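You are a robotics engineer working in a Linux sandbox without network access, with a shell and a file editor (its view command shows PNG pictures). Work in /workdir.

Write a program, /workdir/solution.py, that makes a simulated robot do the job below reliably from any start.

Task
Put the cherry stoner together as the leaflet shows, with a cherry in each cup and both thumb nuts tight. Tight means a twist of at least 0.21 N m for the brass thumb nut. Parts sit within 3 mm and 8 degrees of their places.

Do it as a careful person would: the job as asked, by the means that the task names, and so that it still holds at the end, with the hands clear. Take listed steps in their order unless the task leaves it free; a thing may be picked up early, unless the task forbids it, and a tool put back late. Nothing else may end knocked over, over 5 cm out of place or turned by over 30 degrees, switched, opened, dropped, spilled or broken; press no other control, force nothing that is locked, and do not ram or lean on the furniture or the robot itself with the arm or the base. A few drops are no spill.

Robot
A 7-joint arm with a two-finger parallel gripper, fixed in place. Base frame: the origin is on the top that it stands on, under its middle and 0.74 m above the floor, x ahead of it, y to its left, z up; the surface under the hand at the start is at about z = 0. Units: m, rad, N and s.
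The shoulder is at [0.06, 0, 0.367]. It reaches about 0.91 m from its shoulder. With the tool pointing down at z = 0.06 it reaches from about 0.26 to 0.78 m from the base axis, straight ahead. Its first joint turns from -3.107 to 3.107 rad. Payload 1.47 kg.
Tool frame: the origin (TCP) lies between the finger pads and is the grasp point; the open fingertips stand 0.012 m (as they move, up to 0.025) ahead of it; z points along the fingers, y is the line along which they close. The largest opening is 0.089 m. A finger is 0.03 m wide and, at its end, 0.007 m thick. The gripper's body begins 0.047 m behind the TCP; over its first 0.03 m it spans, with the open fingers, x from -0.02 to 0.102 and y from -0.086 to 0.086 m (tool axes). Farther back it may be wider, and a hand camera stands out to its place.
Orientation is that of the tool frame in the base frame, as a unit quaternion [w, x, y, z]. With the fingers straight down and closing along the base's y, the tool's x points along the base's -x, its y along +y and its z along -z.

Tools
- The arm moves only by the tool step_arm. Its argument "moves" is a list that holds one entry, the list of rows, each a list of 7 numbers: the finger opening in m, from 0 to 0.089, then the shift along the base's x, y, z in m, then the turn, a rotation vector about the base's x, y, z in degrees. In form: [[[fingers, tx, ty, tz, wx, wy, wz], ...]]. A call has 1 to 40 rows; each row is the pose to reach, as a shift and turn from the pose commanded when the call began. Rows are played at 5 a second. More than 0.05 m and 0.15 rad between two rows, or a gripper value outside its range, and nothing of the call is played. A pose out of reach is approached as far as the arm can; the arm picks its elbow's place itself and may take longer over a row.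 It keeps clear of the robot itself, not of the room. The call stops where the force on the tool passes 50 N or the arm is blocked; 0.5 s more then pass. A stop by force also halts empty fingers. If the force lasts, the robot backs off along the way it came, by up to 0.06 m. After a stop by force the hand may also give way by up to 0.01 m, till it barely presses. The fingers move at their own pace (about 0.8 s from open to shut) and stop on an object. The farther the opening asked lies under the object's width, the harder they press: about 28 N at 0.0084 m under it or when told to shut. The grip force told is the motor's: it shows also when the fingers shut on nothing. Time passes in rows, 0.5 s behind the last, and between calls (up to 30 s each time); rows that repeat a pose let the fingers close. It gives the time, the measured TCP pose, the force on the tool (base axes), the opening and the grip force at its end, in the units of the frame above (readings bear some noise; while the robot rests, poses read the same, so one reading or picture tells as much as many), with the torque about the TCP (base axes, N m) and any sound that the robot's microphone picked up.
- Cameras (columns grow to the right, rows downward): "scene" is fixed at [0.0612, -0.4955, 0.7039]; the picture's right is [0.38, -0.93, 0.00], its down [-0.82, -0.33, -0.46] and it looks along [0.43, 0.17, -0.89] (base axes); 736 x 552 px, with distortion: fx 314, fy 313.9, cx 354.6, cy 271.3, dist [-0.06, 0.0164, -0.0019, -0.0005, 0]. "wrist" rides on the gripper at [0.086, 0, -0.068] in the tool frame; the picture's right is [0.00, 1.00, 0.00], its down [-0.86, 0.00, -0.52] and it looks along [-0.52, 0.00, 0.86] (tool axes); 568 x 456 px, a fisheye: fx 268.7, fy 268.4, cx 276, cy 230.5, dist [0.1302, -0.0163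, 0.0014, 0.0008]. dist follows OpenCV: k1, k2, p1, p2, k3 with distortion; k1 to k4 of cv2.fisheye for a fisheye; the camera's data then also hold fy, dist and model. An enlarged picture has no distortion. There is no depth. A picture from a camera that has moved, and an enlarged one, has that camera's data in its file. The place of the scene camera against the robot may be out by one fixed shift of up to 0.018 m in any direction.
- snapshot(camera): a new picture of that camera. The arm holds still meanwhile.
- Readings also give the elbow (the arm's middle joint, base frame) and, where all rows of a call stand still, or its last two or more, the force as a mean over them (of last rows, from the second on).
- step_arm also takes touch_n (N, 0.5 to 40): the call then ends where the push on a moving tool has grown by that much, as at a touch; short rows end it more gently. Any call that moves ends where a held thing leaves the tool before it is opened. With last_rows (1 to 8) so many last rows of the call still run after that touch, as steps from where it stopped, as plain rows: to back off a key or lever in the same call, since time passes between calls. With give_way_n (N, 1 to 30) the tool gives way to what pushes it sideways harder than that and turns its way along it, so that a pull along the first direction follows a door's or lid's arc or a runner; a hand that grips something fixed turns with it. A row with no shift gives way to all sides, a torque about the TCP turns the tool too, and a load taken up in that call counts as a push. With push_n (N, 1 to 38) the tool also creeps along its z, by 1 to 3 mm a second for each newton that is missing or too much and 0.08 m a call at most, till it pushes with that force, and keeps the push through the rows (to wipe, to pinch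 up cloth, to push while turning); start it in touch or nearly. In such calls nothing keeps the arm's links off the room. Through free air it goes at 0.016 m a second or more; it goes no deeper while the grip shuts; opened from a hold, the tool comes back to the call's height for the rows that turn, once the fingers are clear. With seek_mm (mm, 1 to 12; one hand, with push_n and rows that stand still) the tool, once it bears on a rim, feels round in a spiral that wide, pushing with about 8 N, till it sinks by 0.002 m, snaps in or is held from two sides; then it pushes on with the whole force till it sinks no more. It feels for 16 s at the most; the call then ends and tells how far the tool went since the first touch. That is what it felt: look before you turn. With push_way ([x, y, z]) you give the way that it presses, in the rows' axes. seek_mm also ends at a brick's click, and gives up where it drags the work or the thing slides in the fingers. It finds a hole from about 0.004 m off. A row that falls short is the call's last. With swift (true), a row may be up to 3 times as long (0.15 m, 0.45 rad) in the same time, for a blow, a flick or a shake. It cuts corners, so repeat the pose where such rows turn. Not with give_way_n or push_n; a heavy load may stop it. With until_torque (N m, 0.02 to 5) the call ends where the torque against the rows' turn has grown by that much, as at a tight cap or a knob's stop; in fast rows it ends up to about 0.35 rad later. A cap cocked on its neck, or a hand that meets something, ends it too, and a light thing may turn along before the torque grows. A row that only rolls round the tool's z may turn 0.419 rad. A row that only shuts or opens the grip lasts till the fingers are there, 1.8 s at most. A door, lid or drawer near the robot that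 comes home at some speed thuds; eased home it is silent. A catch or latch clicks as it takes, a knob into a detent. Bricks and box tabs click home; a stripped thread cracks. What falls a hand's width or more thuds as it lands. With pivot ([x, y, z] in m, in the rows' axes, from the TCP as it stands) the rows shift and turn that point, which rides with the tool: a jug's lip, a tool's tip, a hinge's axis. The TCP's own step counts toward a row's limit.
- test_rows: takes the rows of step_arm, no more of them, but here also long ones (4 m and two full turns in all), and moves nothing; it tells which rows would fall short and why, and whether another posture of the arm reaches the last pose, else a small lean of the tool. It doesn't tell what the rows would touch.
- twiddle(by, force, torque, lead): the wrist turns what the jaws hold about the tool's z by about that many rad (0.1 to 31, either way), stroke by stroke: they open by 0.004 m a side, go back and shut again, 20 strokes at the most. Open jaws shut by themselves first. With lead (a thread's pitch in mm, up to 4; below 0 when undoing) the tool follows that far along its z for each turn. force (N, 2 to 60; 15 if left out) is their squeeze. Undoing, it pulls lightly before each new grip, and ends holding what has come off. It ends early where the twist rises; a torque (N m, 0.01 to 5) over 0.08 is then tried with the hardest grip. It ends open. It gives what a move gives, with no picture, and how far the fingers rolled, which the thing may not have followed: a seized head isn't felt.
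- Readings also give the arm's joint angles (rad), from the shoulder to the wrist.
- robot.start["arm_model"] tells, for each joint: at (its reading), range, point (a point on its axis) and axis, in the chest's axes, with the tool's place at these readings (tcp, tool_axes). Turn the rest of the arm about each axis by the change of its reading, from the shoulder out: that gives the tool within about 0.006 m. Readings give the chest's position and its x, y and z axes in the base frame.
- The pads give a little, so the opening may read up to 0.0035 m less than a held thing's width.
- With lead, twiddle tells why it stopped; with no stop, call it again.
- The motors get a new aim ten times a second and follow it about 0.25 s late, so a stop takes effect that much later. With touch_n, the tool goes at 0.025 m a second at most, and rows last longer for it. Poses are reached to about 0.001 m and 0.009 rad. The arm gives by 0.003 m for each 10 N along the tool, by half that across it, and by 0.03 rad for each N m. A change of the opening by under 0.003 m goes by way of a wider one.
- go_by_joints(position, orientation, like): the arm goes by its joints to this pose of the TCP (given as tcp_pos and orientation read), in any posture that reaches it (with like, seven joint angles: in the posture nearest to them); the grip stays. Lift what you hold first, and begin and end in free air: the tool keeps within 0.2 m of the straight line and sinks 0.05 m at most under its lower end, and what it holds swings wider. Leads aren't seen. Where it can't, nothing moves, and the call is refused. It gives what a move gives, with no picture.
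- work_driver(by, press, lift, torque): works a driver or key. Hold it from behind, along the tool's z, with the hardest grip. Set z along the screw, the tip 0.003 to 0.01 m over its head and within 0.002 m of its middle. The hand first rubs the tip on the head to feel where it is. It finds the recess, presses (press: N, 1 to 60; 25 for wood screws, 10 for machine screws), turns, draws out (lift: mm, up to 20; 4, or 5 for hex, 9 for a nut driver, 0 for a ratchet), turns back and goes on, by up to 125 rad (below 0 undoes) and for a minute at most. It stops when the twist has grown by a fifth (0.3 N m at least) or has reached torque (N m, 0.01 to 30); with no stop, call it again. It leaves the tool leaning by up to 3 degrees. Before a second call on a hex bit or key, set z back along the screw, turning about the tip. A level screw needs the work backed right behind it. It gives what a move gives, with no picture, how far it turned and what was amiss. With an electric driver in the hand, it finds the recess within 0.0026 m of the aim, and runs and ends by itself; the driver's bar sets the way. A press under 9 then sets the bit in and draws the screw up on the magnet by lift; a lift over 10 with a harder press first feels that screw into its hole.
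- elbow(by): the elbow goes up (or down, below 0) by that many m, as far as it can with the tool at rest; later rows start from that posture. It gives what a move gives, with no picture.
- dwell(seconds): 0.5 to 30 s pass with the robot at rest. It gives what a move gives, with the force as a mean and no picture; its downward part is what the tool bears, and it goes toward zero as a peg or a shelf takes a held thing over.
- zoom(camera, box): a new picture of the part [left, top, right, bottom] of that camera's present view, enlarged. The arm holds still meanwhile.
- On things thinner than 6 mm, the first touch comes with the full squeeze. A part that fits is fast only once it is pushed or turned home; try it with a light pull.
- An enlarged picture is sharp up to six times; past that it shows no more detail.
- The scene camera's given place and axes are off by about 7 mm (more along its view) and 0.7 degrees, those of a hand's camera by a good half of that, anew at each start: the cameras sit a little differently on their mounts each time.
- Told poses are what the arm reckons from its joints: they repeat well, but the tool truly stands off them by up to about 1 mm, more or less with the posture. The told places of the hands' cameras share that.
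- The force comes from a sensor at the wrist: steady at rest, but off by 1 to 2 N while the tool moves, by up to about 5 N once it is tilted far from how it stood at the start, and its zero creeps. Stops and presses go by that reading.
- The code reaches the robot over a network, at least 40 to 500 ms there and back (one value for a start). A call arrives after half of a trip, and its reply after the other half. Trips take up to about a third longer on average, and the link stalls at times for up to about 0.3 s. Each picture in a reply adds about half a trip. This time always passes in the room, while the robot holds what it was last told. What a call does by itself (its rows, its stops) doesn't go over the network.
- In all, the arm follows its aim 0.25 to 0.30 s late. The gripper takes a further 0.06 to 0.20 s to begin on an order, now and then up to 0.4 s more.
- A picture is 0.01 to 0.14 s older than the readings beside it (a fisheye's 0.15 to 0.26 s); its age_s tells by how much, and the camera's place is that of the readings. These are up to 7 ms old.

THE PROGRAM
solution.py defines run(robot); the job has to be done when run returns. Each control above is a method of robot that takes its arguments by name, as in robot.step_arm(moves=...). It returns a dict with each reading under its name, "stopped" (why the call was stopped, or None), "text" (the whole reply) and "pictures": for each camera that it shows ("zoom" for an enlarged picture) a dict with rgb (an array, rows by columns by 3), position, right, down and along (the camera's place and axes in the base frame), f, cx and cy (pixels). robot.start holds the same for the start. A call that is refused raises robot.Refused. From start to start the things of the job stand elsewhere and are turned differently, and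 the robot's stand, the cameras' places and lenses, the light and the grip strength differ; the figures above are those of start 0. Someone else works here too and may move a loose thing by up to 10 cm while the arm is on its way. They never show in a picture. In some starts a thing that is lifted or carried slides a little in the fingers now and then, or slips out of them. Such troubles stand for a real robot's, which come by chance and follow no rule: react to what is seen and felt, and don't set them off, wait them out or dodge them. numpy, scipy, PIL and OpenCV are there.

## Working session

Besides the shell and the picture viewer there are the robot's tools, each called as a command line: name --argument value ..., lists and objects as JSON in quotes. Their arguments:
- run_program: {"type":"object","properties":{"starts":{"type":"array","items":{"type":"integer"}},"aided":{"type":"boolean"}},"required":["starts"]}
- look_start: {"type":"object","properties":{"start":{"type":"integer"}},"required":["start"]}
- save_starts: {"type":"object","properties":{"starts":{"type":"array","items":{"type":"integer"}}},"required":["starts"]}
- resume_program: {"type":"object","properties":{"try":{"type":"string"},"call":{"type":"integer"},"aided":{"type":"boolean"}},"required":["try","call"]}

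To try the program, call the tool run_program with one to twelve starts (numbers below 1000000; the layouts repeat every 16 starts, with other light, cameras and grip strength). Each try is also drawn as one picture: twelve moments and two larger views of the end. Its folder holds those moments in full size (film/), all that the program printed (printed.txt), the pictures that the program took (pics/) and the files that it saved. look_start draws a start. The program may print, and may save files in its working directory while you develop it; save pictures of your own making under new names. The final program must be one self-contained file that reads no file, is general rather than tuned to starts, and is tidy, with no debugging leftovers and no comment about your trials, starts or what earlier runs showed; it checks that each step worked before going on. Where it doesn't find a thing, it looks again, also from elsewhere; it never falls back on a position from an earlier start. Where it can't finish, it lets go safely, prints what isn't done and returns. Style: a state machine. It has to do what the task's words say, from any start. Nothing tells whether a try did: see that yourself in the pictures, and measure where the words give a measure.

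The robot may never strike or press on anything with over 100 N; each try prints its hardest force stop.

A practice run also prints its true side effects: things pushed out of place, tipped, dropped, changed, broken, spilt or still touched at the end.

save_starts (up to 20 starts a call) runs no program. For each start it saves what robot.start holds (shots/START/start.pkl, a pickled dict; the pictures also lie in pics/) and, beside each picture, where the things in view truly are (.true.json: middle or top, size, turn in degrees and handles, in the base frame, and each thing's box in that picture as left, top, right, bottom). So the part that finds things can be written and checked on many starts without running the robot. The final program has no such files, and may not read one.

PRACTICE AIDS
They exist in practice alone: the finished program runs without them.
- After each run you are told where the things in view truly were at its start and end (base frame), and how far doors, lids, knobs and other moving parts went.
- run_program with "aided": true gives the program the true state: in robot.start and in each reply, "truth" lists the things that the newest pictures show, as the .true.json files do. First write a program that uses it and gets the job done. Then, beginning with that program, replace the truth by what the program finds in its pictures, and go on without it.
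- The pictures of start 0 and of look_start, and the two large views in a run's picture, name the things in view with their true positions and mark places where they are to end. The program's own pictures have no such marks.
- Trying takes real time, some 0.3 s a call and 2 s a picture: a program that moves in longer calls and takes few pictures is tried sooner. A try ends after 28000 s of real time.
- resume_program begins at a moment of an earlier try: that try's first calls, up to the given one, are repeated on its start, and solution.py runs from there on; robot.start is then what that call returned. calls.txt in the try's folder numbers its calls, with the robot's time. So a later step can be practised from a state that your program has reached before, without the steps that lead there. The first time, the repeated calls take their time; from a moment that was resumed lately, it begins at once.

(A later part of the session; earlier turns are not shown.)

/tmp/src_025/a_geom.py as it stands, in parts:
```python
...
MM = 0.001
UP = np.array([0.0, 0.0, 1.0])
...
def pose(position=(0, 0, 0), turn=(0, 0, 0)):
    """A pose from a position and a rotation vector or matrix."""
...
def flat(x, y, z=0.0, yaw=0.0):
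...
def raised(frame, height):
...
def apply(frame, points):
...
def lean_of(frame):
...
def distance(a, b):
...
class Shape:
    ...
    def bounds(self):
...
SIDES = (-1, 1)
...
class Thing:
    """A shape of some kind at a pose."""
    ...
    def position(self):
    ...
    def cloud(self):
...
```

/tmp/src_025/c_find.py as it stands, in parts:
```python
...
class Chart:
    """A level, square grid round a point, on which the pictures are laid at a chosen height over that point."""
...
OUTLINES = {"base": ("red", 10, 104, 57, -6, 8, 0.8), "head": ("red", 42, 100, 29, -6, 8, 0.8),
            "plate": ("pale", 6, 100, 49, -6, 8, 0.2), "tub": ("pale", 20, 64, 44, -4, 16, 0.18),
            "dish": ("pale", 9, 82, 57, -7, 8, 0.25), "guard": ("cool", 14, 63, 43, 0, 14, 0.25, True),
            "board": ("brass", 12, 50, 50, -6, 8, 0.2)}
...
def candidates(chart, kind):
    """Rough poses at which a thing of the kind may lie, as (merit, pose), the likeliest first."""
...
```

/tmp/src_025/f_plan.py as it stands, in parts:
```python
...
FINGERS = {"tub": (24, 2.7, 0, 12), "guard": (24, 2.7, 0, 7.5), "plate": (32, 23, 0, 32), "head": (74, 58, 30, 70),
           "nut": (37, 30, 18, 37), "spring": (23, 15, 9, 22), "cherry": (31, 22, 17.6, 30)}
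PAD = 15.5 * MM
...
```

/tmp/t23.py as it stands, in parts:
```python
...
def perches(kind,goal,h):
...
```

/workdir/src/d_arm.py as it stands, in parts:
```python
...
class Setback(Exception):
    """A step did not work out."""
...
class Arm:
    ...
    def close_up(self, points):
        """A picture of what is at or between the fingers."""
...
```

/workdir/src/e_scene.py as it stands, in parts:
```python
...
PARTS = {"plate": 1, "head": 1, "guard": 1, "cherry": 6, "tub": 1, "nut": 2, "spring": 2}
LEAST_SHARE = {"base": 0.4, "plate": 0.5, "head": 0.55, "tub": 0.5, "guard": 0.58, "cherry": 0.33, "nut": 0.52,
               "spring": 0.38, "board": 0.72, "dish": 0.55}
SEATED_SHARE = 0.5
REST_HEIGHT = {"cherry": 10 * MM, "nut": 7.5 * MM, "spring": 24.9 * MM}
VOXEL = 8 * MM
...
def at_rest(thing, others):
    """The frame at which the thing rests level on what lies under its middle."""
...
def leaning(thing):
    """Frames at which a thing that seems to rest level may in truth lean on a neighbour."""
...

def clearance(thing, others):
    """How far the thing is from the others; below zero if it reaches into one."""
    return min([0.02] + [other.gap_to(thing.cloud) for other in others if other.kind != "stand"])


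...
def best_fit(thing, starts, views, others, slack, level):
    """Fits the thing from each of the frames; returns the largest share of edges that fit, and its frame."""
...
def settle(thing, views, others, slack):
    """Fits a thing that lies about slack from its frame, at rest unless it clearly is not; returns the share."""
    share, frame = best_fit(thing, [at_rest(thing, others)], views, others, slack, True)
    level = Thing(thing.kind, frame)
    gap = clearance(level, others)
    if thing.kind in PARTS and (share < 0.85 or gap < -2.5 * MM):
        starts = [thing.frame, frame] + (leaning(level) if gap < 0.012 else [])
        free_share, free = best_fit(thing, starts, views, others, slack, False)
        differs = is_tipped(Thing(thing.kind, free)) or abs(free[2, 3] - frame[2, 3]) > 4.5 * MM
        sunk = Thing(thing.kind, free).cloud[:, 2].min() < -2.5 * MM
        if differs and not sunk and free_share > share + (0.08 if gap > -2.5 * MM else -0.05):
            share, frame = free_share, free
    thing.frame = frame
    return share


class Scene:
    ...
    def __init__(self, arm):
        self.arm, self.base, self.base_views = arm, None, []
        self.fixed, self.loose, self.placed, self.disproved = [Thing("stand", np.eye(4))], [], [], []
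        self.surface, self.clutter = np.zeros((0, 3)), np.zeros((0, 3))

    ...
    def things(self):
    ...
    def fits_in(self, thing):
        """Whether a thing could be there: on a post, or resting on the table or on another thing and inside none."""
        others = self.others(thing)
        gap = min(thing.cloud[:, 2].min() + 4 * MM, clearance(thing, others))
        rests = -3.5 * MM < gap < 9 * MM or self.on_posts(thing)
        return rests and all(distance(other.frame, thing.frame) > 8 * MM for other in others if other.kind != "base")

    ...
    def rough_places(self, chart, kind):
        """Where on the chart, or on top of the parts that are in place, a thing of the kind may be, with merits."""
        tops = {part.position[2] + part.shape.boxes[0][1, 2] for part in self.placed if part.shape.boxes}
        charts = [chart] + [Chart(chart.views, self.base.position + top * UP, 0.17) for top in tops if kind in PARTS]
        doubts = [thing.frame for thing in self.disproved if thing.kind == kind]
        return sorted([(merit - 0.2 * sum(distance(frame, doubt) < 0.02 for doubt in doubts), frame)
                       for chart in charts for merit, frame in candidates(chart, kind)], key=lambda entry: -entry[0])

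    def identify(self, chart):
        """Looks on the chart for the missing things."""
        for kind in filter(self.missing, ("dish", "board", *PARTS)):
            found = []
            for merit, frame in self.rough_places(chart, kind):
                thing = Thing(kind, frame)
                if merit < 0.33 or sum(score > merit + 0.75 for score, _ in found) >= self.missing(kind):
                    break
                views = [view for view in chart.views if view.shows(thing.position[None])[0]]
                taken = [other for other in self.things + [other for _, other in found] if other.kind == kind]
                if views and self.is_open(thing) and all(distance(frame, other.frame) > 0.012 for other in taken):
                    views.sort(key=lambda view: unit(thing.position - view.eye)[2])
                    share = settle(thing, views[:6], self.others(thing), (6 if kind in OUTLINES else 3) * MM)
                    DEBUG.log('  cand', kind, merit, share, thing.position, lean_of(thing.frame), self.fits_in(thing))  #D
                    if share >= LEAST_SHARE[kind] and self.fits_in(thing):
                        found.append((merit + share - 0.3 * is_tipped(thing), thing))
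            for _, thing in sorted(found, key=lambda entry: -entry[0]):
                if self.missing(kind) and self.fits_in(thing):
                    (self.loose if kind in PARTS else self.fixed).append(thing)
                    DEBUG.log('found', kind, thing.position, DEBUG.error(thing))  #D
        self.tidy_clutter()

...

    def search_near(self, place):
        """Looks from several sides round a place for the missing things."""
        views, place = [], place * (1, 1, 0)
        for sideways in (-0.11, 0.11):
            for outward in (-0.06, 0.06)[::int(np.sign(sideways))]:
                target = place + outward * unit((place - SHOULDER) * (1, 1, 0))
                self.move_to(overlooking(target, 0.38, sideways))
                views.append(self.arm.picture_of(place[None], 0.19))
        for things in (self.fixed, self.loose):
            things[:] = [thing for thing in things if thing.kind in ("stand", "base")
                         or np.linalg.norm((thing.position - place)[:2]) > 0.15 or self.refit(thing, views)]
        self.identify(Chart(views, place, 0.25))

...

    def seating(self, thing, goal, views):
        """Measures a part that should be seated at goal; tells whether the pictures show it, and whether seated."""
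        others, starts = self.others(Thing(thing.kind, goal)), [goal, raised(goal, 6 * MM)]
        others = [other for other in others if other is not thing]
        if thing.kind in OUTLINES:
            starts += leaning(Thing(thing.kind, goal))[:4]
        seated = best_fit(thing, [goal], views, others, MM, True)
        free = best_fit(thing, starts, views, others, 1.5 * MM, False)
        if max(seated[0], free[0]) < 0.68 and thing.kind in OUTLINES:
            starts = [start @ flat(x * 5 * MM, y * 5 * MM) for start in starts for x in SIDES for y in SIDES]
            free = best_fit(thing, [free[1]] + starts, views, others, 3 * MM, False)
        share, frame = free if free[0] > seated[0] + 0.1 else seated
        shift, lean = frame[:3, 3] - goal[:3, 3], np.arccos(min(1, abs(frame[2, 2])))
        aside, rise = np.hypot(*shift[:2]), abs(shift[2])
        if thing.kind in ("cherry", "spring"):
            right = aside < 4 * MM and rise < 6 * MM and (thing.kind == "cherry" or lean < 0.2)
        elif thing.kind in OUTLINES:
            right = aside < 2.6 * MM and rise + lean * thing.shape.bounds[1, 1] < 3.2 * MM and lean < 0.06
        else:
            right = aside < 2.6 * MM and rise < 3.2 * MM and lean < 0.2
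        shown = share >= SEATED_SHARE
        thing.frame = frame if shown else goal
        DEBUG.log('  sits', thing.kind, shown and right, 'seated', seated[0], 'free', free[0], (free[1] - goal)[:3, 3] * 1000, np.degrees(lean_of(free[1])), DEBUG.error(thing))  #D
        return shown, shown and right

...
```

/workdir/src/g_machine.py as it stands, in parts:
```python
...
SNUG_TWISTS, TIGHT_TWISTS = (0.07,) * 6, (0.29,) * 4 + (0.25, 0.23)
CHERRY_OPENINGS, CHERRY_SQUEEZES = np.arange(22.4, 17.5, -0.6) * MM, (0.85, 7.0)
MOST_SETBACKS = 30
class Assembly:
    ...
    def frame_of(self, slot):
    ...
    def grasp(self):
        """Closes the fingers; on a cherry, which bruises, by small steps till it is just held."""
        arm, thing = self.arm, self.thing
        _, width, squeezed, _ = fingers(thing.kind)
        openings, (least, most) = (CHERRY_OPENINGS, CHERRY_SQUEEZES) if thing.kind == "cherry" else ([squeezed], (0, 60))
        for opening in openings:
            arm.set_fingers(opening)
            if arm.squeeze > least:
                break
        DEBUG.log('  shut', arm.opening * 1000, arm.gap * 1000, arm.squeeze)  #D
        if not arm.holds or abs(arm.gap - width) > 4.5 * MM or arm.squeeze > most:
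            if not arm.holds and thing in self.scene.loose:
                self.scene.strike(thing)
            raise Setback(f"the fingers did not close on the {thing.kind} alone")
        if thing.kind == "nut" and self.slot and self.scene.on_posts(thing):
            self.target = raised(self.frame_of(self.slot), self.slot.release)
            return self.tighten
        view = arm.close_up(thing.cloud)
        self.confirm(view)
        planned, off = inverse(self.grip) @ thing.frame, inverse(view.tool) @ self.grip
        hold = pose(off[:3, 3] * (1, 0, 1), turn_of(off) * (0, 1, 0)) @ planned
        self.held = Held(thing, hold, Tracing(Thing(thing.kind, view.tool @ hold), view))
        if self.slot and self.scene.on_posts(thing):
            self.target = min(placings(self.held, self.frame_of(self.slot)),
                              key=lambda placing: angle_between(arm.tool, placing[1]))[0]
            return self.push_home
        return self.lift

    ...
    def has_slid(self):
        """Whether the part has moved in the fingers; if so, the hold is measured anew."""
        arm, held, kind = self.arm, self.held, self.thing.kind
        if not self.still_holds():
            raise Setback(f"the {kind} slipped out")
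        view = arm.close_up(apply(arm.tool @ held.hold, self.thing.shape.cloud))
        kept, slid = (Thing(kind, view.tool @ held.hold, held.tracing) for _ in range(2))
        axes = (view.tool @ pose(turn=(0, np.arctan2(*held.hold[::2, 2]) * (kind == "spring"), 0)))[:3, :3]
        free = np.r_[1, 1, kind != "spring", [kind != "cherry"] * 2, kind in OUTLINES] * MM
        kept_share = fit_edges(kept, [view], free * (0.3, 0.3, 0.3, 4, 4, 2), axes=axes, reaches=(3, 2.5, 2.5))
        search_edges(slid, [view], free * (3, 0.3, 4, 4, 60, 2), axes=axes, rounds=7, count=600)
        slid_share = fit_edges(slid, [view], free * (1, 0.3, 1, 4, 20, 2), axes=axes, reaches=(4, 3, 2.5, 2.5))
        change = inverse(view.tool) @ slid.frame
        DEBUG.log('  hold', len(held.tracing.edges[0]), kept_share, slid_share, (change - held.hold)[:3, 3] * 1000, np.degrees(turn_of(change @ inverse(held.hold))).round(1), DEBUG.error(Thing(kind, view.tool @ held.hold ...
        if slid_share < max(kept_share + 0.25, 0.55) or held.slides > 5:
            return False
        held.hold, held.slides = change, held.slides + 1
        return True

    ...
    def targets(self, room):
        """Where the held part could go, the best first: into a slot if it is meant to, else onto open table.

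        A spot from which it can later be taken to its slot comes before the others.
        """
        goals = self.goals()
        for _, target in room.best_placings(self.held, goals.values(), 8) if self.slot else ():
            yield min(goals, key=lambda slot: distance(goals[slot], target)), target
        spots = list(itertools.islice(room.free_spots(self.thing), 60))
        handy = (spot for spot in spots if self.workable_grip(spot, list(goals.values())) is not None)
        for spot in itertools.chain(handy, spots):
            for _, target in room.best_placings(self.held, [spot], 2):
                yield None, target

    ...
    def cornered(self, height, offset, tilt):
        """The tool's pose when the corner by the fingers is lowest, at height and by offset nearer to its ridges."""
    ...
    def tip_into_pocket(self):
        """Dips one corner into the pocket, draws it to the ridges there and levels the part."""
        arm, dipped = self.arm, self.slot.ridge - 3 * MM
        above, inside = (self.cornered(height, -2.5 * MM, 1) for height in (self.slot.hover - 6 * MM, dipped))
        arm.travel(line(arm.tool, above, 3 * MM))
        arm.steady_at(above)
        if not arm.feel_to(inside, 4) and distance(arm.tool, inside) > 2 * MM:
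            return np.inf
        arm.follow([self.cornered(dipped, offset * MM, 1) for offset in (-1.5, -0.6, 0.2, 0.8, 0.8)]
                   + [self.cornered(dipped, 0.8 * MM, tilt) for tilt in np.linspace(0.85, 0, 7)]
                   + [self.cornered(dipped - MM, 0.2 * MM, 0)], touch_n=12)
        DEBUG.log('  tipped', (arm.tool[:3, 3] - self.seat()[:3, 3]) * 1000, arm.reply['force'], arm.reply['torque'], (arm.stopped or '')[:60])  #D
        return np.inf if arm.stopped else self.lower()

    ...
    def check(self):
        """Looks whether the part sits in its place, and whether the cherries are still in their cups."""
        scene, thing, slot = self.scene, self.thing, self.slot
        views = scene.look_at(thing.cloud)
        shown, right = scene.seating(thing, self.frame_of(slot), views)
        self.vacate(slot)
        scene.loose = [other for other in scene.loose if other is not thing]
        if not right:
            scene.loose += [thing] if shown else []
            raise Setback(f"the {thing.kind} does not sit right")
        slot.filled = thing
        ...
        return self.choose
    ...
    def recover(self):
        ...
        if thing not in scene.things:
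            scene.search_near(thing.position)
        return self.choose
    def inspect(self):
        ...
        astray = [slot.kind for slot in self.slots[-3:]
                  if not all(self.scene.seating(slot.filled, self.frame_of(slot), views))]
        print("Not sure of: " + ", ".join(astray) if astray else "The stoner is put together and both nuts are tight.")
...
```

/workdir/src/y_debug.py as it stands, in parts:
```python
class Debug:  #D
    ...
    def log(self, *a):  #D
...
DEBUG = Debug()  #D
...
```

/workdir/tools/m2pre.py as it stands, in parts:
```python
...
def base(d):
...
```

```bash
cd /workdir && cat src/c_find.py && sed -n 130,336p src/a_geom.py && cat tools/st.py
```

```text
# ---------------------------------------------------------------- finding things

COIL_PITCH = 4.2 * MM


def ramp(values, low, high):
    return np.float32(np.clip((values - low) / (high - low), 0, 1))


# how red, brass-coloured, pale, cool and bright a colour is, from its logarithms less those of the table's colour
TINTS = {"red": lambda r, g, b: ramp(r - g, 0.3, 0.6) * ramp(g - b, 0.6, 0.3),
         "brass": lambda r, g, b: ramp(g - b, 0.25, 1.25) * ramp(r - g, 0.6, 0.4) * ramp((r + g + b) / 3, -1.9, -1.3),
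         "pale": lambda r, g, b: ramp(b - r + (r + g + b) / 15, -0.15, 0.85),
         "cool": lambda r, g, b: ramp(b - r, -0.1, 0.4),
         "bright": lambda r, g, b: b}


def tinted(view, tint):
    return TINTS[tint](*(plane - np.float32(table) for plane, table in zip(cv2.split(view.image), view.camera.table_colour)))


class Chart:
    """A level, square grid round a point, on which the pictures are laid at a chosen height over that point."""

    def __init__(self, views, middle, half, cell=2 * MM):
        self.views, self.cell, self.count = views, cell, int(2 * half / cell)
        self.middle, self.half, self.corner = middle, half, np.array(middle[:2]) - half

    def laid(self, view, tint, z):
        """One picture's tint at height z, and its weight."""
        z += self.middle[2]
        grid = np.array([[self.cell, 0, self.corner[0]], [0, self.cell, self.corner[1]], [0, 0, z]])
        values = cv2.blur(tinted(view, tint), (view.span(self.cell, z),) * 2)
        return cv2.split(cv2.warpPerspective(np.dstack([values, view.weight]), view.homography(grid), (self.count,) * 2,
                                             flags=cv2.INTER_LINEAR | cv2.WARP_INVERSE_MAP))

    def layer(self, tint, z):
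        """The tint's mean over the pictures at height z, steep views counting most; NaN where none shows it."""
        total = weights = np.float32(0)
        for values, weight in (self.laid(view, tint, z) for view in self.views):
            total, weights = total + values * weight, weights + weight
        return total / np.where(weights > 0.01, weights, np.nan)

    def peaks(self, merit, z, yaws=None, most=30):
        """The highest peaks of a map of merits, as (merit, pose)."""
        merit, found = np.nan_to_num(merit), []
        while len(found) < most and merit.max() > 0.2:
            row, column = map(int, np.unravel_index(merit.argmax(), merit.shape))
            x, y = self.corner + np.array([column, row]) * self.cell
            yaw = 0 if yaws is None else yaws[row, column]
            found.append((float(merit[row, column]), flat(x, y, z + self.middle[2], yaw)))
            cv2.circle(merit, (column, row), int(0.02 / self.cell), 0, -1)
        return found


def oblongs(chart, tint, z, length, width, on, off, full, hollow=False):
    """Oblongs (half sizes in mm) whose strip at offset on outdoes the one at offset off in tint on all four sides."""
    layer, size, cells = chart.layer(tint, z * MM), (chart.count, chart.count), MM / chart.cell
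    layer = np.dstack([np.nan_to_num(layer), np.float32(np.isfinite(layer))])
    best, best_yaw = np.zeros(size, np.float32), np.zeros(size)
    for degrees in range(0, 180, 5):
        spin = cv2.getRotationMatrix2D((chart.count / 2, chart.count / 2), degrees, 1)
        turned, sides = cv2.warpAffine(layer, spin, size), []
        for axis, half, run in ((0, width, length), (1, length, width)):
            strip = cv2.blur(turned, (int(1.7 * run * cells) | 1, 3)[::1 - 2 * axis])
            strip = strip[..., 0] / np.where(strip[..., 1] > 0.3, strip[..., 1], np.nan)
            for side in SIDES:
                near, far, within = (np.roll(strip, side * round((half + k) * cells), axis) for k in (on, off, -off))
                contrast = np.nan_to_num(near - (np.maximum(far, within) if hollow else far)) / full
                sides.append(0.9 * np.clip(contrast, -1, 1) + 0.1 * contrast)
        merit = cv2.warpAffine(0.7 * np.mean(sides, 0) + 0.3 * np.min(sides, 0), spin, size,
                               flags=cv2.INTER_LINEAR | cv2.WARP_INVERSE_MAP)
        best_yaw[merit > best] = np.radians(degrees)
        best = np.maximum(best, merit)
    return chart.peaks(cv2.GaussianBlur(best, (0, 0), 1), 0, best_yaw)


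def rounds(chart, tint, z, on, offs, full):
    """A map of how far a ring of radius on (mm) outdoes the rings of radii offs in tint, all the way round."""
    layer, mean, least = cv2.GaussianBlur(chart.layer(tint, z * MM), (3, 3), 0.6), 0, 1
    for angle in np.arange(12) * np.pi / 6:
        way = np.array([np.cos(angle), np.sin(angle)]) * MM / chart.cell
        near, *far = (cv2.warpAffine(layer, np.c_[np.eye(2), radius * way], layer.shape) for radius in (on, *offs))
        side = np.nan_to_num(np.clip((near - sum(far) / len(far)) / full, -1, 1))
        mean, least = mean + side / 12, np.minimum(least, side)
    return cv2.GaussianBlur(0.7 * mean + 0.3 * least, (3, 3), 0.7)


def ribs(chart):
    """Bars as long as a spring that are striped across like its coils."""
    yaws, cells = np.arange(12) * np.pi / 12, MM / chart.cell
    x, y = np.meshgrid(*[np.arange(-8, 9) * chart.cell] * 2)
    window = np.exp(-(x * x + y * y) / (2 * (3.2 * MM) ** 2))
    waves = [window / window.sum() * np.exp(2j * np.pi * (x * np.cos(yaw) + y * np.sin(yaw)) / COIL_PITCH)
             for yaw in yaws]
    size = (chart.count // 2,) * 2
    total, weights = np.zeros((len(yaws), *size), np.float32), 0.01
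    for values, weight in (chart.laid(view, "bright", 0.012) for view in chart.views):
        weight = cv2.resize(weight, size)
        left, top, width, height = cv2.boundingRect(np.uint8(weight > 0.05))
        if min(width, height) > 8:
            values = values[2 * top:2 * (top + height), 2 * left:2 * (left + width)]
            part = np.s_[top:top + height, left:left + width]
            power = np.array([cv2.magnitude(*(cv2.filter2D(values, -1, k) for k in (wave.real, wave.imag)))[::2, ::2]
                              for wave in waves])
            total[:, part[0], part[1]] += weight[part] * ramp(power - np.roll(power, 6, 0), 0, 0.02)
            weights = weights + weight
    merits = []
    for yaw, layer in zip(yaws, total / weights):
        way = np.array([np.cos(yaw), np.sin(yaw)]) * cells / 2
        along, beside = ([cv2.warpAffine(layer, np.c_[np.eye(2), k * way + j * way[::-1] * (-1, 1)], size)
                          for k in (-20, -10, 0, 10, 20) for j in offs] for offs in ((0,), (-17, 17)))
        beyond = sum(cv2.warpAffine(layer, np.c_[np.eye(2), k * way], size) for k in (-34, 34))
        merits.append(0.7 * np.mean(along, 0) + 0.3 * np.min(along, 0) - np.mean(beside, 0) - 0.25 * beyond)
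    return Chart([], chart.middle, chart.half, 2 * chart.cell).peaks(np.max(merits, 0), 0, yaws[np.argmax(merits, 0)])


def redness(centre, views):
    """How red the pictures are within a cherry's outline round centre."""
    return np.mean([sample(tinted(view, "red"), view.project(centre + 0.7 * SHAPES["cherry"].cloud)) for view in views])


def on_coils(frame, views, others):
    """A spring's frame moved along its axis to where the stripes of its coils are, and the share that is striped."""
    along, shifts = np.arange(-150, 151) * COIL_PITCH / 12, np.arange(-16, 17) * MM
    merit, seen, axis = 0, 1, frame[:3, 2]
    for view in views:
        ray = unit(view.eye - frame[:3, 3])
        points = frame[:3, 3] + along[:, None, None] * axis + np.array([[-4], [0], [4]]) * MM * unit(np.cross(axis, ray))
        light = sample(view.image, view.project(points)).mean(2)
        ripple = np.abs(light - ndimage.uniform_filter1d(light, 12, 0)).mean(1)
        half = 24.5 * MM + 6 * MM * abs(axis @ ray) / np.linalg.norm(np.cross(axis, ray))
        inside = (np.abs(along - shifts[:, None]) < half) * view.shows(points[:, 1] + 9 * MM * ray, others)
        full = min(0.13, 0.012 * COIL_PITCH * view.f / np.linalg.norm(view.eye - frame[:3, 3]))
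        striped = ramp(ndimage.uniform_filter1d(ripple, 6), full / 4, full) * view.shows(points[:, 1], others)
        merit = merit + inside @ (striped - 0.5)
        seen = seen + inside.sum(1)
    best = np.argmax(merit - 20 * np.abs(shifts))
    return frame @ pose((0, 0, shifts[best])), 0.5 + merit[best] / seen[best]


# tint, height, half length and width, offsets of the strips on and off the thing (mm), full contrast, hollow
OUTLINES = {"base": ("red", 10, 104, 57, -6, 8, 0.8), "head": ("red", 42, 100, 29, -6, 8, 0.8),
            "plate": ("pale", 6, 100, 49, -6, 8, 0.2), "tub": ("pale", 20, 64, 44, -4, 16, 0.18),
            "dish": ("pale", 9, 82, 57, -7, 8, 0.25), "guard": ("cool", 14, 63, 43, 0, 14, 0.25, True),
            "board": ("brass", 12, 50, 50, -6, 8, 0.2)}
LYING = pose((0, 0, 7.5 * MM), (0, np.pi / 2, 0))


def candidates(chart, kind):
    """Rough poses at which a thing of the kind may lie, as (merit, pose), the likeliest first."""
    if kind in OUTLINES:
        return oblongs(chart, *OUTLINES[kind])
    if kind == "cherry":
        found = chart.peaks(rounds(chart, "red", 13, 6, [17], 0.8), 13 * MM)
    elif kind == "nut":
        found = chart.peaks(rounds(chart, "brass", 16, 9.5, [20], 0.6), 8 * MM)
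    else:
        fine = Chart(chart.views, chart.middle, chart.half, MM)
        found = [(1.3 * merit, frame @ LYING) for merit, frame in ribs(fine)]
        for z in (25, 36):
            found += fine.peaks(rounds(fine, "bright", z + 24, 6.5, [3, 10], 0.35), z * MM)
    return sorted(found, key=lambda entry: -entry[0])


def stereo_points(left, right):
    """Points in the base frame, from two pictures that were taken side by side."""
    if (right.eye - left.eye) @ left.frame[:3, 0] < 0:
        left, right = right, left
    across, baseline = unit(right.eye - left.eye), np.linalg.norm(right.eye - left.eye)
    ahead = unit(left.rays(left.size[None] / 2)[0])
    down = unit(np.cross(ahead, across))
    f, width, height, shifts = 0.85 * left.f, 640, 560, 128
    to_ray = np.c_[across, down, np.cross(across, down)] @ np.array([[1, 0, -width / 2], [0, 1, -height / 2], [0, 0, f]]) / f
    images, shown = [], []
    for view in (left, right):
        warp = functools.partial(cv2.warpPerspective, M=view.homography(to_ray + np.outer(view.eye, (0, 0, 1))),
                                 dsize=(width, height), flags=cv2.INTER_LINEAR | cv2.WARP_INVERSE_MAP)
        image = warp(np.uint8(np.clip((view.image - view.camera.table_colour) * 90 + 150, 0, 255)))
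        images.append(cv2.copyMakeBorder(image, 0, 0, shifts, 0, cv2.BORDER_CONSTANT))
        shown.append(cv2.erode(warp(np.uint8(view.weight > 0)), np.ones((9, 9))) > 0)
    matcher = cv2.StereoSGBM_create(0, shifts, 5, P1=600, P2=3600, disp12MaxDiff=1, preFilterCap=31, uniquenessRatio=12,
                                    speckleWindowSize=120, speckleRange=1, mode=cv2.STEREO_SGBM_MODE_HH)
    disparity = matcher.compute(*images)[:, shifts:] / 16
    rows, columns = np.nonzero(shown[0] & (disparity > 4))
    disparity = disparity[rows, columns]
    good = shown[1][rows, np.maximum(columns - disparity.astype(int), 0)]
    return left.eye + (np.c_[columns, rows, np.ones(len(rows))] @ to_ray.T * (f * baseline / disparity)[:, None])[good]
        self.cylinders.append(np.array([x, y, radius, z0, z1]) * MM)
        if seen:
            self.rods.append(self.cylinders[-1])
        angle = np.linspace(0, 2 * np.pi, int(max(8, radius * 1.6)), endpoint=False)
        rings = [(radius, z) for z in np.linspace(z0, z1, int(np.ceil((z1 - z0) / 4)) + 1)] + [(radius / 2, z1)]
        points = [np.c_[x + r * np.cos(angle), y + r * np.sin(angle), z + 0 * angle] for r, z in rings]
        self.cloud = np.vstack([self.cloud, np.vstack(points) * MM])
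        return self

    def ball(self, radius):
        self.balls.append(radius * MM)
        k = np.arange(120) + 0.5
        z = 1 - k / 60
        self.cloud = np.c_[np.sqrt(1 - z * z) * np.cos(2.4 * k), np.sqrt(1 - z * z) * np.sin(2.4 * k), z] * radius * MM
        return self

    def outline(self, eye):
        """Points and tangents of the edges that a camera at eye (own frame) sees."""
        points, tangents, face_a, face_b = self.edges.transpose(1, 0, 2)
        keep = np.sum(face_a * (eye - points), 1) * np.sum(face_b * (eye - points), 1) < 0
        points, tangents = [points[keep]], [tangents[keep]]
        for x, y, radius, z0, z1 in self.rods:
            reach = np.hypot(eye[0] - x, eye[1] - y)
            if reach > 2 * radius:
                z = np.linspace(z0, z1, int(np.clip((z1 - z0) / (3 * MM), 4, 14)) + 2)[1:-1]
                for side in (-1, 1):
                    angle = np.arctan2(eye[1] - y, eye[0] - x) + side * np.arccos(radius / reach)
                    points.append(np.c_[0 * z + x + radius * np.cos(angle), 0 * z + y + radius * np.sin(angle), z])
                    tangents.append(np.tile(UP, (len(z), 1)))
        for radius in self.balls:
            a = unit(np.cross(eye, (0.3, 1.0, 0.0)))
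            angle = np.arange(32)[:, None] * np.pi / 16
            out = a * np.cos(angle) + np.cross(unit(eye), a) * np.sin(angle)
            points.append(radius * out)
            tangents.append(np.cross(unit(eye), out))
        points, tangents = np.vstack(points), np.vstack(tangents)
        clear = ~self.hides(eye, points, -0.2 * MM)
        return points[clear], tangents[clear]

    def hides(self, eye, points, margin=0.0):
        """Which points the solids, grown by margin, hide from eye (own frame)."""
        ray = eye - points + 1e-12
        hidden = np.zeros(len(points), bool)
        for low, high in self.boxes:
            a, b = (low - margin - points) / ray, (high + margin - points) / ray
            hidden |= np.maximum(np.minimum(a, b).max(1), 0) < np.minimum(np.maximum(a, b).min(1), 1)
        for x, y, radius, z0, z1 in self.cylinders:
            off = points[:, :2] - (x, y)
            a, b = np.sum(ray[:, :2] ** 2, 1), np.sum(off * ray[:, :2], 1)
            root = np.sqrt(np.maximum(b * b - a * (np.sum(off ** 2, 1) - (radius + margin) ** 2), 0))
            ends = (np.array([[z0 - margin], [z1 + margin]]) - points[:, 2]) / ray[:, 2]
            enter = np.maximum(np.maximum((-b - root) / a, ends.min(0)), 0)
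            hidden |= enter < np.minimum(np.minimum((-b + root) / a, ends.max(0)), 1)
        for radius in self.balls:
            share = np.clip(-np.sum(points * ray, 1) / np.sum(ray * ray, 1), 0, 1)
            hidden |= np.linalg.norm(points + share[:, None] * ray, axis=1) < radius + margin
        return hidden

    def gap_to(self, points, most=0.02):
        """The least distance, up to most, from the solids to any of the points (own frame); below zero inside."""
        points = points[np.all((points > self.bounds[0] - most) & (points < self.bounds[1] + most), 1)]
        if not len(points):
            return most
        offs = [np.linalg.norm(points, axis=1, keepdims=True) - radius for radius in self.balls]
        if self.boxes:
            low, high = np.transpose(self.boxes, (1, 0, 2))
            offs.append(np.abs(points[:, None] - (low + high) / 2) - (high - low) / 2)
        for x, y, radius, z0, z1 in self.cylinders:
            offs.append(np.c_[np.hypot(points[:, 0] - x, points[:, 1] - y) - radius,
                              np.abs(points[:, 2] - (z0 + z1) / 2) - (z1 - z0) / 2])
        gaps = [np.sqrt(np.sum(np.maximum(o, 0) ** 2, -1)) + np.minimum(o.max(-1), 0) for o in offs]
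        return min(most, *(float(gap.min()) for gap in gaps))

    def bounds(self):
        return np.array([self.cloud.min(0), self.cloud.max(0)])


POST_X, POST_TOP = 88.0, 143.0
CUPS = [(x, y) for x in (-38.0, 0.0, 38.0) for y in (-20.0, 20.0)]
SIDES = (-1, 1)


def add_pocket(shape, z0, z1, seen):
    for side in SIDES:
        shape.box((65 * side, 68 * side), (-48, 48), (z0, z1), seen=False)
        for other in SIDES:
            shape.box((30.5 * side, 68 * side), (45 * other, 48 * other), (z0, z1), seen=seen)


def base_shape():
    shape = Shape().box((-104, 104), (-57, 57), (0, 10))
    add_pocket(shape, 10, 17.5, False)
    for side in SIDES:
        shape.box((104 * side, 126.6 * side), (-11.7, 11.7), (0, 3.7))
        shape.cylinder(POST_X * side, 0, 3.95, 10, POST_TOP - 4).circle(POST_X * side, 0, POST_TOP, 3, 32)
        shape.cylinder(POST_X * side, 0, 3, POST_TOP - 4, POST_TOP, seen=False)
    return shape


def plate_shape():
    shape = Shape().box((-100, 100), (-49, 49), (0, 6))
    add_pocket(shape, 6, 12, True)
    for side in SIDES:
        shape.cylinder(POST_X * side, 0, 9, 6, 24, seen=False)
        shape.circle(POST_X * side, 0, 24, 9, 20, 1).circle(POST_X * side, 0, 24, 4.5, 24)
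    for x, y in CUPS:
        shape.cylinder(x, y, 13.5, 6, 12.4, seen=False)
    return shape


def head_shape():
    shape = Shape().box((-100, 100), (-29, 29), (36.5, 43.6)).cylinder(0, 0, 21, 52, 73, seen=False)
    for side in SIDES:
        shape.circle(POST_X * side, 0, 43.6, 4.75, 20)
    for x, y in CUPS:
        shape.cylinder(x, y, 3, 0, 36.5, seen=False)
    return shape


def walled_shape(height, trim):
    shape = Shape()
    for side in SIDES:
        shape.box((-64, 64), (41.4 * side, 44 * side), (0, height), trim=trim)
        shape.box((61.4 * side, 64 * side), (-44, 44), (0, height), trim=trim)
    return shape


def nut_shape():
    shape = Shape().cylinder(0, 0, 14.9, -2.5, 7.5).cylinder(0, 0, 8, -7.5, -2.5, seen=False)
    return shape.circle(0, 0, 7.5, 14.9, 40).circle(0, 0, -2.5, 14.9, 40, -1).circle(0, 0, 7.5, 4.25, 20)


def spring_shape():
    return Shape().cylinder(0, 0, 7.55, -24.7, 24.7).circle(0, 0, 24.3, 7.55, 24, 1).circle(0, 0, -24.3, 7.55, 24, -1)


def dish_shape():
    shape = Shape().box((-80, 80), (-55, 55), (0, 4), seen=False)
    for side in SIDES:
        shape.box((-78, 78), (52.5 * side, 57.8 * side), (4, 12), seen=False).lip((-66, 58 * side, 12), (66, 58 * side, 12))
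        shape.box((77.5 * side, 82.8 * side), (-53, 53), (4, 12), seen=False).lip((83 * side, -41, 12), (83 * side, 41, 12))
    return shape


SHAPES = {
    "base": base_shape(), "plate": plate_shape(), "head": head_shape(), "dish": dish_shape(),
    "tub": walled_shape(36, 8).box((-63, 63), (-43, 43), (0, 2), seen=False), "guard": walled_shape(28, 4),
    "nut": nut_shape(), "spring": spring_shape(), "cherry": Shape().ball(11.4),
    "board": Shape().box((-50, 50), (-50, 50), (0, 12)),
    "stand": Shape().box((-60, 141), (-136, 210), (64, 100), seen=False, grain=8)
                    .box((10, 120), (-55, 55), (100, 300), seen=False, grain=12),
}


def tip_ahead(opening):
    """How far the fingertips stand ahead of the TCP."""
    return float(np.interp(opening / MM, (5, 16, 30, 45, 67, 89), (24.7, 25.1, 24.7, 23.1, 19.3, 12))) * MM


@functools.lru_cache(None)
def _hand(opening_mm, camera):
    half, tip = opening_mm / 2, tip_ahead(opening_mm * MM) / MM
    elbow_y, elbow_z = (np.interp(opening_mm, (0, 45, 89), column) for column in ((53, 73, 87), (-45, -54, -72)))
    boxes = [((-31, 31), (-53, 53), (-90, -47)), ((-38, 38), (-53, 53), (-160, -90)),
             ((-45, 45), (-45, 45), (-260, -160)), ((-58, -34), (-17, 17), (-124, -84))]
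    if camera:
        boxes += [((74, 112), (-14, 14), (-101, -66)), ((37, 85), (-8, 8), (-130, -88))]
    for side in SIDES:
        boxes += [((-15.5, 15.5), (side * half, side * (half + 7)), (tip - 42, tip)),
                  ((-8, 8), (side * half, side * (half + 14)), (tip - 42, tip - 9)),
                  ((-15, 15), (side * (half - 1), side * (half + 17)), (tip - 58, tip - 40))]
        ys, zs = np.linspace(half + 17, elbow_y, 4), np.linspace(tip - 42, elbow_z + 6, 4)
        boxes += [((-15, 15), (side * ys[i], side * ys[i + 1]), (elbow_z - 25, zs[i])) for i in range(3)]
    shape = Shape()
    for spans in boxes:
        shape.box(*spans, seen=False, grain=1000)
    shape.cloud = np.array([corner for box in shape.boxes for corner in itertools.product(*box.T)])
    return shape


def hand_shape(opening, camera=True):
    """The hand as boxes in the tool frame; its cloud holds their corners."""
    return _hand(int(round(opening / MM)), camera)


class Thing:
    """A shape of some kind at a pose."""

    def __init__(self, kind, frame, shape=None):
        self.kind, self.frame, self.shape = kind, frame, shape or SHAPES[kind]
        self.setbacks, self.times_set_aside, self.times_tightened, self.failed_grips = 0, 0, 0, []

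    @property
    def position(self):
        return self.frame[:3, 3]

    @property
    def cloud(self):
        return apply(self.frame, self.shape.cloud)

    def hides(self, eye, points, margin):
        back = inverse(self.frame)
        return self.shape.hides(apply(back, eye), apply(back, points), margin)

    def gap_to(self, points, most=0.02):
        return self.shape.gap_to(apply(inverse(self.frame), points), most)
"""state(G,dir,call): loads a saved state offline"""
import sys,glob,pickle; sys.path.insert(0,'/workdir/tools')
from bench import *
def state(G,d,call):
    fs=sorted(glob.glob(f'/workdir/runs/{d}/states/*.pkl')); f=[x for x in fs if int(x.split('/')[-1][:4])<=call][-1]
    u=pickle.Unpickler(open(f,'rb')); u.persistent_load=lambda k: None if k=='robot' else G['SHAPES'][k[6:]] if k.startswith('shape ') else G[k]
    job,name,n=u.load(); print(f.split('/')[-1]); return job
def everything():
    G=load('a','b','c','d','e','f','g','y'); G['DEBUG'].log=lambda *a: print(*[np.round(x,3).tolist() if isinstance(x,(float,np.ndarray)) else x for x in a]); return G
```

```bash
cd /workdir && cp -r src /tmp/src_026 && python - <<'EOF'
import re
def sub(path, old, new):
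    s=open(path).read(); assert s.count(old)==1, (path, old, s.count(old)); open(path,'w').write(s.replace(old,new))
E='src/e_scene.py'; M='src/g_machine.py'; F='src/f_plan.py'
# cherries
sub(M,'CHERRY_OPENINGS, CHERRY_SQUEEZES = np.arange(22.4, 17.5, -0.6) * MM, (0.85, 7.0)','CHERRY_OPENINGS, CHERRY_SQUEEZES = np.array([19.8, 19.8, 17.4]) * MM, (0.6, 10.0)')
sub(M,'"""Closes the fingers; on a cherry, which bruises, by small steps till it is just held."""','"""Closes the fingers; on a cherry, which bruises, only a little beyond its width."""')
sub(F,'"cherry": (31, 22, 17.6, 30)','"cherry": (31, 22, 19.8, 30)')
sub(M,'''            raise Setback(f"the {kind} slipped out")
        view = arm.close_up(apply(arm.tool @ held.hold, self.thing.shape.cloud))''','''            raise Setback(f"the {kind} slipped out")
        if kind == "cherry":
            return False
        view = arm.close_up(apply(arm.tool @ held.hold, self.thing.shape.cloud))''')
sub(M,'''free = np.r_[1, 1, kind != "spring", [kind != "cherry"] * 2, kind in OUTLINES] * MM''','''free = np.array([1, 1, kind != "spring", 1, 1, kind in OUTLINES]) * MM''')
sub(M,'''        for spot in itertools.chain(handy, spots):''','''        for spot in itertools.chain(handy, spots, (raised(spot, 6 * MM) for spot in spots)):''')
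# pocket
sub(M,'''for offset in (-1.5, -0.6, 0.2, 0.8, 0.8)]
                   + [self.cornered(dipped, 0.8 * MM, tilt) for tilt in np.linspace(0.85, 0, 7)]
                   + [self.cornered(dipped - MM, 0.2 * MM, 0)], touch_n=12)''','''for offset in (-1.5, -0.6, 0.2, 0.8, 1.4, 1.4)]
                   + [self.cornered(dipped, 1.2 * MM, tilt) for tilt in np.linspace(0.85, 0, 7)]
                   + [self.cornered(dipped - MM, 0.4 * MM, 0)], touch_n=12)''')
# shares
sub(E,'"guard": 0.58,','"guard": 0.48,')
sub(E,'SEATED_SHARE = 0.5\n','SEATED_SHARE, SURE_GUARD_SHARE = 0.5, 0.58\n')
sub(E,'''                    if share >= LEAST_SHARE[kind] and self.fits_in(thing):''','''                    if share >= (SURE_GUARD_SHARE if kind == "guard" else LEAST_SHARE[kind]) and self.fits_in(thing):''')
# sunk
sub(E,'''        sunk = Thing(thing.kind, free).cloud[:, 2].min() < -2.5 * MM
''','''        floor = frame[2, 3] if thing.kind in OUTLINES else 0
        sunk = min(Thing(thing.kind, free).cloud[:, 2].min(), free[2, 3] - floor) < -2.5 * MM
''')
# seating
sub(E,'''def clearance(thing, others):''','''def perches(thing, ridge):
    """Frames at which a thing that seems to sit in its pocket may in truth stand on the ridge round it."""
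    length, width, _ = 2 * thing.shape.bounds[1]
    ways = [(side * way, side * tip) for side in SIDES
            for way, tip in (((0, 2.5 * MM, 0) * np.ones(3), np.array([ridge / width, 0, 0])),
                             ((2.5 * MM, 0, 0) * np.ones(3), np.array([0, -ridge / length, 0])))]
    return [thing.frame @ pose(way + ridge / 2 * UP, tip) for way, tip in ways] + [raised(thing.frame, ridge)]


def clearance(thing, others):''')
sub(E,'''    length, width, _ = 2 * thing.shape.bounds[1]
    ways = [(side * way, side * tip) for side in SIDES
            for way, tip in (((0, 2.5 * MM, 0) * np.ones(3), np.array([ridge / width, 0, 0])),
                             ((2.5 * MM, 0, 0) * np.ones(3), np.array([0, -ridge / length, 0])))]
    return [thing.frame @ pose(way + ridge / 2 * UP, tip) for way, tip in ways] + [raised(thing.frame, ridge)]
''','''    length, width, _ = 2 * thing.shape.bounds[1]
    tipped = [pose((2.5 * MM * x, 2.5 * MM * y, ridge / 2), (y * ridge / width, -x * ridge / length, 0))
              for x, y in ((1, 0), (-1, 0), (0, 1), (0, -1))]
    return [thing.frame @ change for change in tipped + [pose(ridge * UP)]]
''')
sub(E,'''    def seating(self, thing, goal, views):
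        """Measures a part that should be seated at goal; tells whether the pictures show it, and whether seated."""
        others, starts = self.others(Thing(thing.kind, goal)), [goal, raised(goal, 6 * MM)]
        others = [other for other in others if other is not thing]
        if thing.kind in OUTLINES:
            starts += leaning(Thing(thing.kind, goal))[:4]
        seated = best_fit(thing, [goal], views, others, MM, True)
        free = best_fit(thing, starts, views, others, 1.5 * MM, False)
        if max(seated[0], free[0]) < 0.68 and thing.kind in OUTLINES:
            starts = [start @ flat(x * 5 * MM, y * 5 * MM) for start in starts for x in SIDES for y in SIDES]
            free = best_fit(thing, [free[1]] + starts, views, others, 3 * MM, False)
        share, frame = free if free[0] > seated[0] + 0.1 else seated
''','''    def fit_near(self, seated, ridge, views, others):
        """The share and frame of the best fit of a part that should be as seated is, but may be perched or askew."""
        goal, large = seated.frame, seated.kind in OUTLINES
        fits = [best_fit(seated, [goal], views, others, MM, True)]
        if ridge:
            share, frame = best_fit(seated, perches(seated, ridge), views, others, 0.7 * MM, True)
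            fits.append((share + 0.05, frame))
        level = max(fits, key=lambda fit: fit[0])
        DEBUG.log('  level', [round(fit[0], 2) for fit in fits]) if ridge else 0  #D
        if seated.kind == "guard" and level[0] >= SURE_GUARD_SHARE:
            return level
        starts = [goal, raised(goal, 6 * MM)] + (leaning(seated)[:4] if large else [])
        free = best_fit(seated, starts, views, others, 1.5 * MM, False)
        if large and max(level[0], free[0]) < 0.68:
            starts = [start @ flat(x * 5 * MM, y * 5 * MM) for start in starts for x in SIDES for y in SIDES]
            free = best_fit(seated, [free[1]] + starts, views, others, 3 * MM, False)
        DEBUG.log('  free', level[0], free[0], (free[1] - goal)[:3, 3] * 1000, np.degrees(lean_of(free[1])))  #D
        return free if free[0] > level[0] + 0.1 and free[1][2, 3] > goal[2, 3] - 2.5 * MM else level

    def seating(self, thing, goal, ridge, views):
        """Measures a part that should be seated at goal; tells whether the pictures show it, and whether seated."""
        seated = Thing(thing.kind, goal)
        share, frame = self.fit_near(seated, ridge, views, [other for other in self.others(seated) if other is not thing])
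''')
sub(E,'''        DEBUG.log('  sits', thing.kind, shown and right, 'seated', seated[0], 'free', free[0], (free[1] - goal)[:3, 3] * 1000, np.degrees(lean_of(free[1])), DEBUG.error(thing))  #D''','''        DEBUG.log('  sits', thing.kind, shown and right, share, shift * 1000, np.degrees(lean), DEBUG.error(thing))  #D''')
sub(M,'scene.seating(thing, self.frame_of(slot), views)\n','scene.seating(thing, self.frame_of(slot), slot.ridge, views)\n')
sub(M,'self.scene.seating(slot.filled, self.frame_of(slot), views))]','self.scene.seating(slot.filled, self.frame_of(slot), slot.ridge, views))]')
# lost things
sub(E,'''        self.fixed, self.loose, self.placed, self.disproved = [Thing("stand", np.eye(4))], [], [], []
''','''        self.fixed, self.loose, self.placed = [Thing("stand", np.eye(4))], [], []
        self.disproved, self.last_known = [], {}
''')
sub(E,'''        """Where on the chart, or on top of the parts that are in place, a thing of the kind may be, with merits."""
        tops = {part.position[2] + part.shape.boxes[0][1, 2] for part in self.placed if part.shape.boxes}
        charts = [chart] + [Chart(chart.views, self.base.position + top * UP, 0.17) for top in tops if kind in PARTS]
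        doubts = [thing.frame for thing in self.disproved if thing.kind == kind]
        return sorted([(merit - 0.2 * sum(distance(frame, doubt) < 0.02 for doubt in doubts), frame)
                       for chart in charts for merit, frame in candidates(chart, kind)], key=lambda entry: -entry[0])
''','''        """Where a thing of the kind may be, with merits: on the chart, on the parts in place, or where one was lost."""
        tops = {part.position[2] + part.shape.boxes[0][1, 2] for part in self.placed if part.shape.boxes}
        charts = [chart] + [Chart(chart.views, self.base.position + top * UP, 0.17) for top in tops if kind in PARTS]
        places = [place for chart in charts for place in candidates(chart, kind)]
        if kind in self.last_known and kind in OUTLINES:
            places.append((0.6, at_rest(self.last_known[kind], self.others(self.last_known[kind]))))
        doubts = [thing.frame for thing in self.disproved if thing.kind == kind]
        return sorted([(merit - 0.2 * sum(distance(frame, doubt) < 0.02 for doubt in doubts), frame)
                       for merit, frame in places], key=lambda entry: -entry[0])
''')
sub(E,'''    def search_near(self, place):
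        """Looks from several sides round a place for the missing things."""
        views, place = [], place * (1, 1, 0)
''','''    def search_near(self, lost):
        """Looks for the missing things from several sides, round the place where one was lost."""
        views, place, self.last_known[lost.kind] = [], lost.position * (1, 1, 0), lost
''')
sub(M,'scene.search_near(thing.position)','scene.search_near(thing)')
sub(E,'''        return rests and all(distance(other.frame, thing.frame) > 8 * MM for other in others if other.kind != "base")''','''        return rests and all(distance(other.frame, thing.frame) > (4 if other in self.placed else 8) * MM
                             for other in others if other.kind != "base")''')
EOF
grep -n "calibrate=" src/*.py; python tools/build.py && python tools/names.py; cat tools/off.py | head -60; tools/lg.sh 025_start93 'SETBACK|cand tub|> ' 150 | sed -n 1,200p | grep -n -i "tub" | head -40
```

```text
2053 lines 110550 bytes
undefined ['RESUME']
unused ['last_truth', 'persistent_id', 'persistent_load', 'rgb', 'sys', 'time', 'truth']
unknown attrs []
long lines [935, 944, 1360]
import sys,glob,json,pickle,cv2,numpy as np
sys.path.insert(0,'/workdir/tools')
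from montage import montage
def load(*parts):
    g={}
    exec(compile(''.join(open(f).read() for p in parts for f in sorted(glob.glob(f'/workdir/src/{p}*.py'))),'sol','exec'),g); return g
def pic(f):
    j=json.load(open(f.replace('.png','.json'))); j['rgb']=cv2.imread(f)[...,::-1].copy(); return j
SURV=sorted(glob.glob('/workdir/runs/00[78]_start*'))
def truth(d):
    T=pickle.load(open(d+'/truth.pkl','rb')); return T
def start_of(n): return pickle.load(open(f'/workdir/shots/{n%16}/start.pkl','rb'))
def overlay(view,things,others=(),sc=1):
    im=cv2.resize(view.rgb[...,::-1],None,fx=sc,fy=sc,interpolation=cv2.INTER_CUBIC).copy()
    for t in things:
        p,n=view.outline(t,others)
        for u in view.project(p@t.frame[:3,:3].T+t.frame[:3,3]): cv2.circle(im,tuple(np.round(((u+0.5)*sc-0.5)*4).astype(int)),4,(0,255,0),-1,shift=2)
    return im
def old_views(g,d,cam,opening=0.089):
    """Views of a run that logged no TCP: the shift is taken from the start picture."""
    w=json.load(open(d+'/pics/000_wrist.json')); ax=g['picture_axes']
    n=int(d.split('start')[-1]); s=start_of(n); R=lambda p: ax(p)@cam.mount[:3,:3].T
    shift=np.array(s['pictures']['wrist']['position'])-s['tcp_pos']-R(s['pictures']['wrist'])@cam.PLACE if n<16 else 0
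    P=[pic(f) for f in sorted(glob.glob(d+'/pics/*zoom.png'))]
    return [g['View'](p,cam,np.array(p['position'])-shift-R(p)@cam.PLACE,opening) for p in P]
NAMES={'white stone tub':'tub','white cup plate':'plate','ripe cherry':'cherry','clear splash guard':'guard','red punch head':'head','coil spring':'spring','brass thumb nut':'nut','shallow cherry dish':'dish','peg board':'board','stoner leaflet':'leaflet'}
def survey(G,d):
    cam=G['Camera'](start_of(int(d[-2:]))); V=old_views(G,d,cam)
    cam.table_colour=np.median(np.concatenate([v.image[::4,::4].reshape(-1,3) for v in V]),0)
    ch=G['Chart'](V,(0.4,0,0),0.75); b=G['Thing']('base',G['candidates'](ch,'base')[0][1])
    G['search_edges'](b,V,[.004,.004,0,0,0,.04]); s=G['fit_edges'](b,V,[.01,.01,.0005,0,0,.05],reaches=(8,6,4,3,2,2,1.5),calibrate=True)
    return cam,V,b,s,ch
import os
def new_views(G,d,which=None,cam=None):
    cam=cam or G['Camera'](pickle.load(open(d+'/start.pkl','rb')) if os.path.exists(d+'/start.pkl') else start_of(int(d.split('start')[-1])))
    F=sorted(glob.glob(d+'/pics/*zoom.png'),key=lambda f:int(f.split('/')[-1].split('_')[0])); M=sorted(glob.glob(d+'/views/*.pkl')); F=F[len(F)-len(M):] if len(F)>len(M) else F
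    V=[];T={}
    for i in (range(len(M)) if which is None else which):
        m=pickle.load(open(M[i],'rb')); p=pic(F[i]); assert abs(p['f']-m['p']['f'])<.2 and abs(p['cx']-m['p']['cx'])<.2
        if which is not None: cam.error,cam.table_colour=np.r_[m['error'],np.zeros(13-len(m['error']))],m['colour']
        v=G['View'](p,cam,m['tcp'],m['joints'],m['gap']); v.n=i; v.meta=m; V.append(v)
        for t in m['truth'] or []: T[t['name'],tuple(t['centre'])]=t
    return cam,V,list(T.values())
def survey2(G,d):
    cam,V,T=new_views(G,d)
    cam.table_colour=np.median(np.concatenate([v.image[::4,::4].reshape(-1,3) for v in V]),0)
    ch=G['Chart'](V,(0.4,0,0),0.75); b=G['Thing']('base',G['candidates'](ch,'base')[0][1])
    G['search_edges'](b,V,[.004,.004,0,0,0,.04]); s=G['fit_edges'](b,V,[.01,.01,.0005,0,0,.05],reaches=(8,6,4,3,2,2,1.5),calibrate=True)
    return cam,V,T,b,s,ch
4:[89s v26] cand tub 1.047 0.911 [0.797,-0.093,-0.0] 0.0 True
46:[293s v51] > locate tub True call 227
47:[300s v53] > plan tub True call 233
48:[300s v53] > reach tub True call 234
49:[317s v55] > grasp tub True call 247
50:[320s v56] > lift tub True call 250
51:[323s v56] > carry tub True call 252
52:[331s v56] SETBACK carry tub the tub slipped out [0.543,-0.183,0.075] 
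53:[331s v56] > recover tub True call 257
54:[348s v60] cand tub 0.559 0.376 [0.374,-0.259,0.015] 0.379 False
55:[348s v60] cand tub 0.431 0.254 [0.374,-0.283,0.013] 0.268 False
56:[348s v60] cand tub 0.427 0.254 [0.515,-0.010,-0.0] 0.0 True
57:[348s v60] > choose tub True call 271
58:[348s v60] > survey tub True call 271
59:[431s v88] cand tub 0.980 0.444 [0.818,-0.327,0.0] 0.0 True
60:[431s v88] cand tub 0.701 0.277 [-0.032,-0.589,0.0] 0.0 True
61:[431s v88] cand tub 0.625 0.464 [-0.065,-0.526,0.009] 0.054 False
62:[431s v88] > choose tub True call 355
63:[439s v88] > survey tub True call 356
64:[489s v106] cand tub 0.972 0.407 [0.819,-0.329,-0.0] 0.0 False
65:[489s v106] > choose tub True call 410
66:[494s v106] > survey tub True call 411
67:[573s v134] cand tub 0.973 0.451 [0.818,-0.327,0.0] 0.0 True
68:[573s v134] cand tub 0.704 0.291 [-0.032,-0.589,0.0] 0.0 True
69:[573s v134] cand tub 0.623 0.393 [-0.067,-0.528,0.0] 0.0 True
70:[573s v134] > choose tub True call 495
71:[581s v134] > survey tub True call 496
72:[632s v152] cand tub 0.979 0.428 [0.819,-0.328,-0.0] 0.0 False
73:[632s v152] cand tub 0.614 0.195 [-0.036,-0.611,-0.0] 0.0 True
74:[632s v152] > choose tub True call 550
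75:[638s v152] > give_up tub True call 551
```

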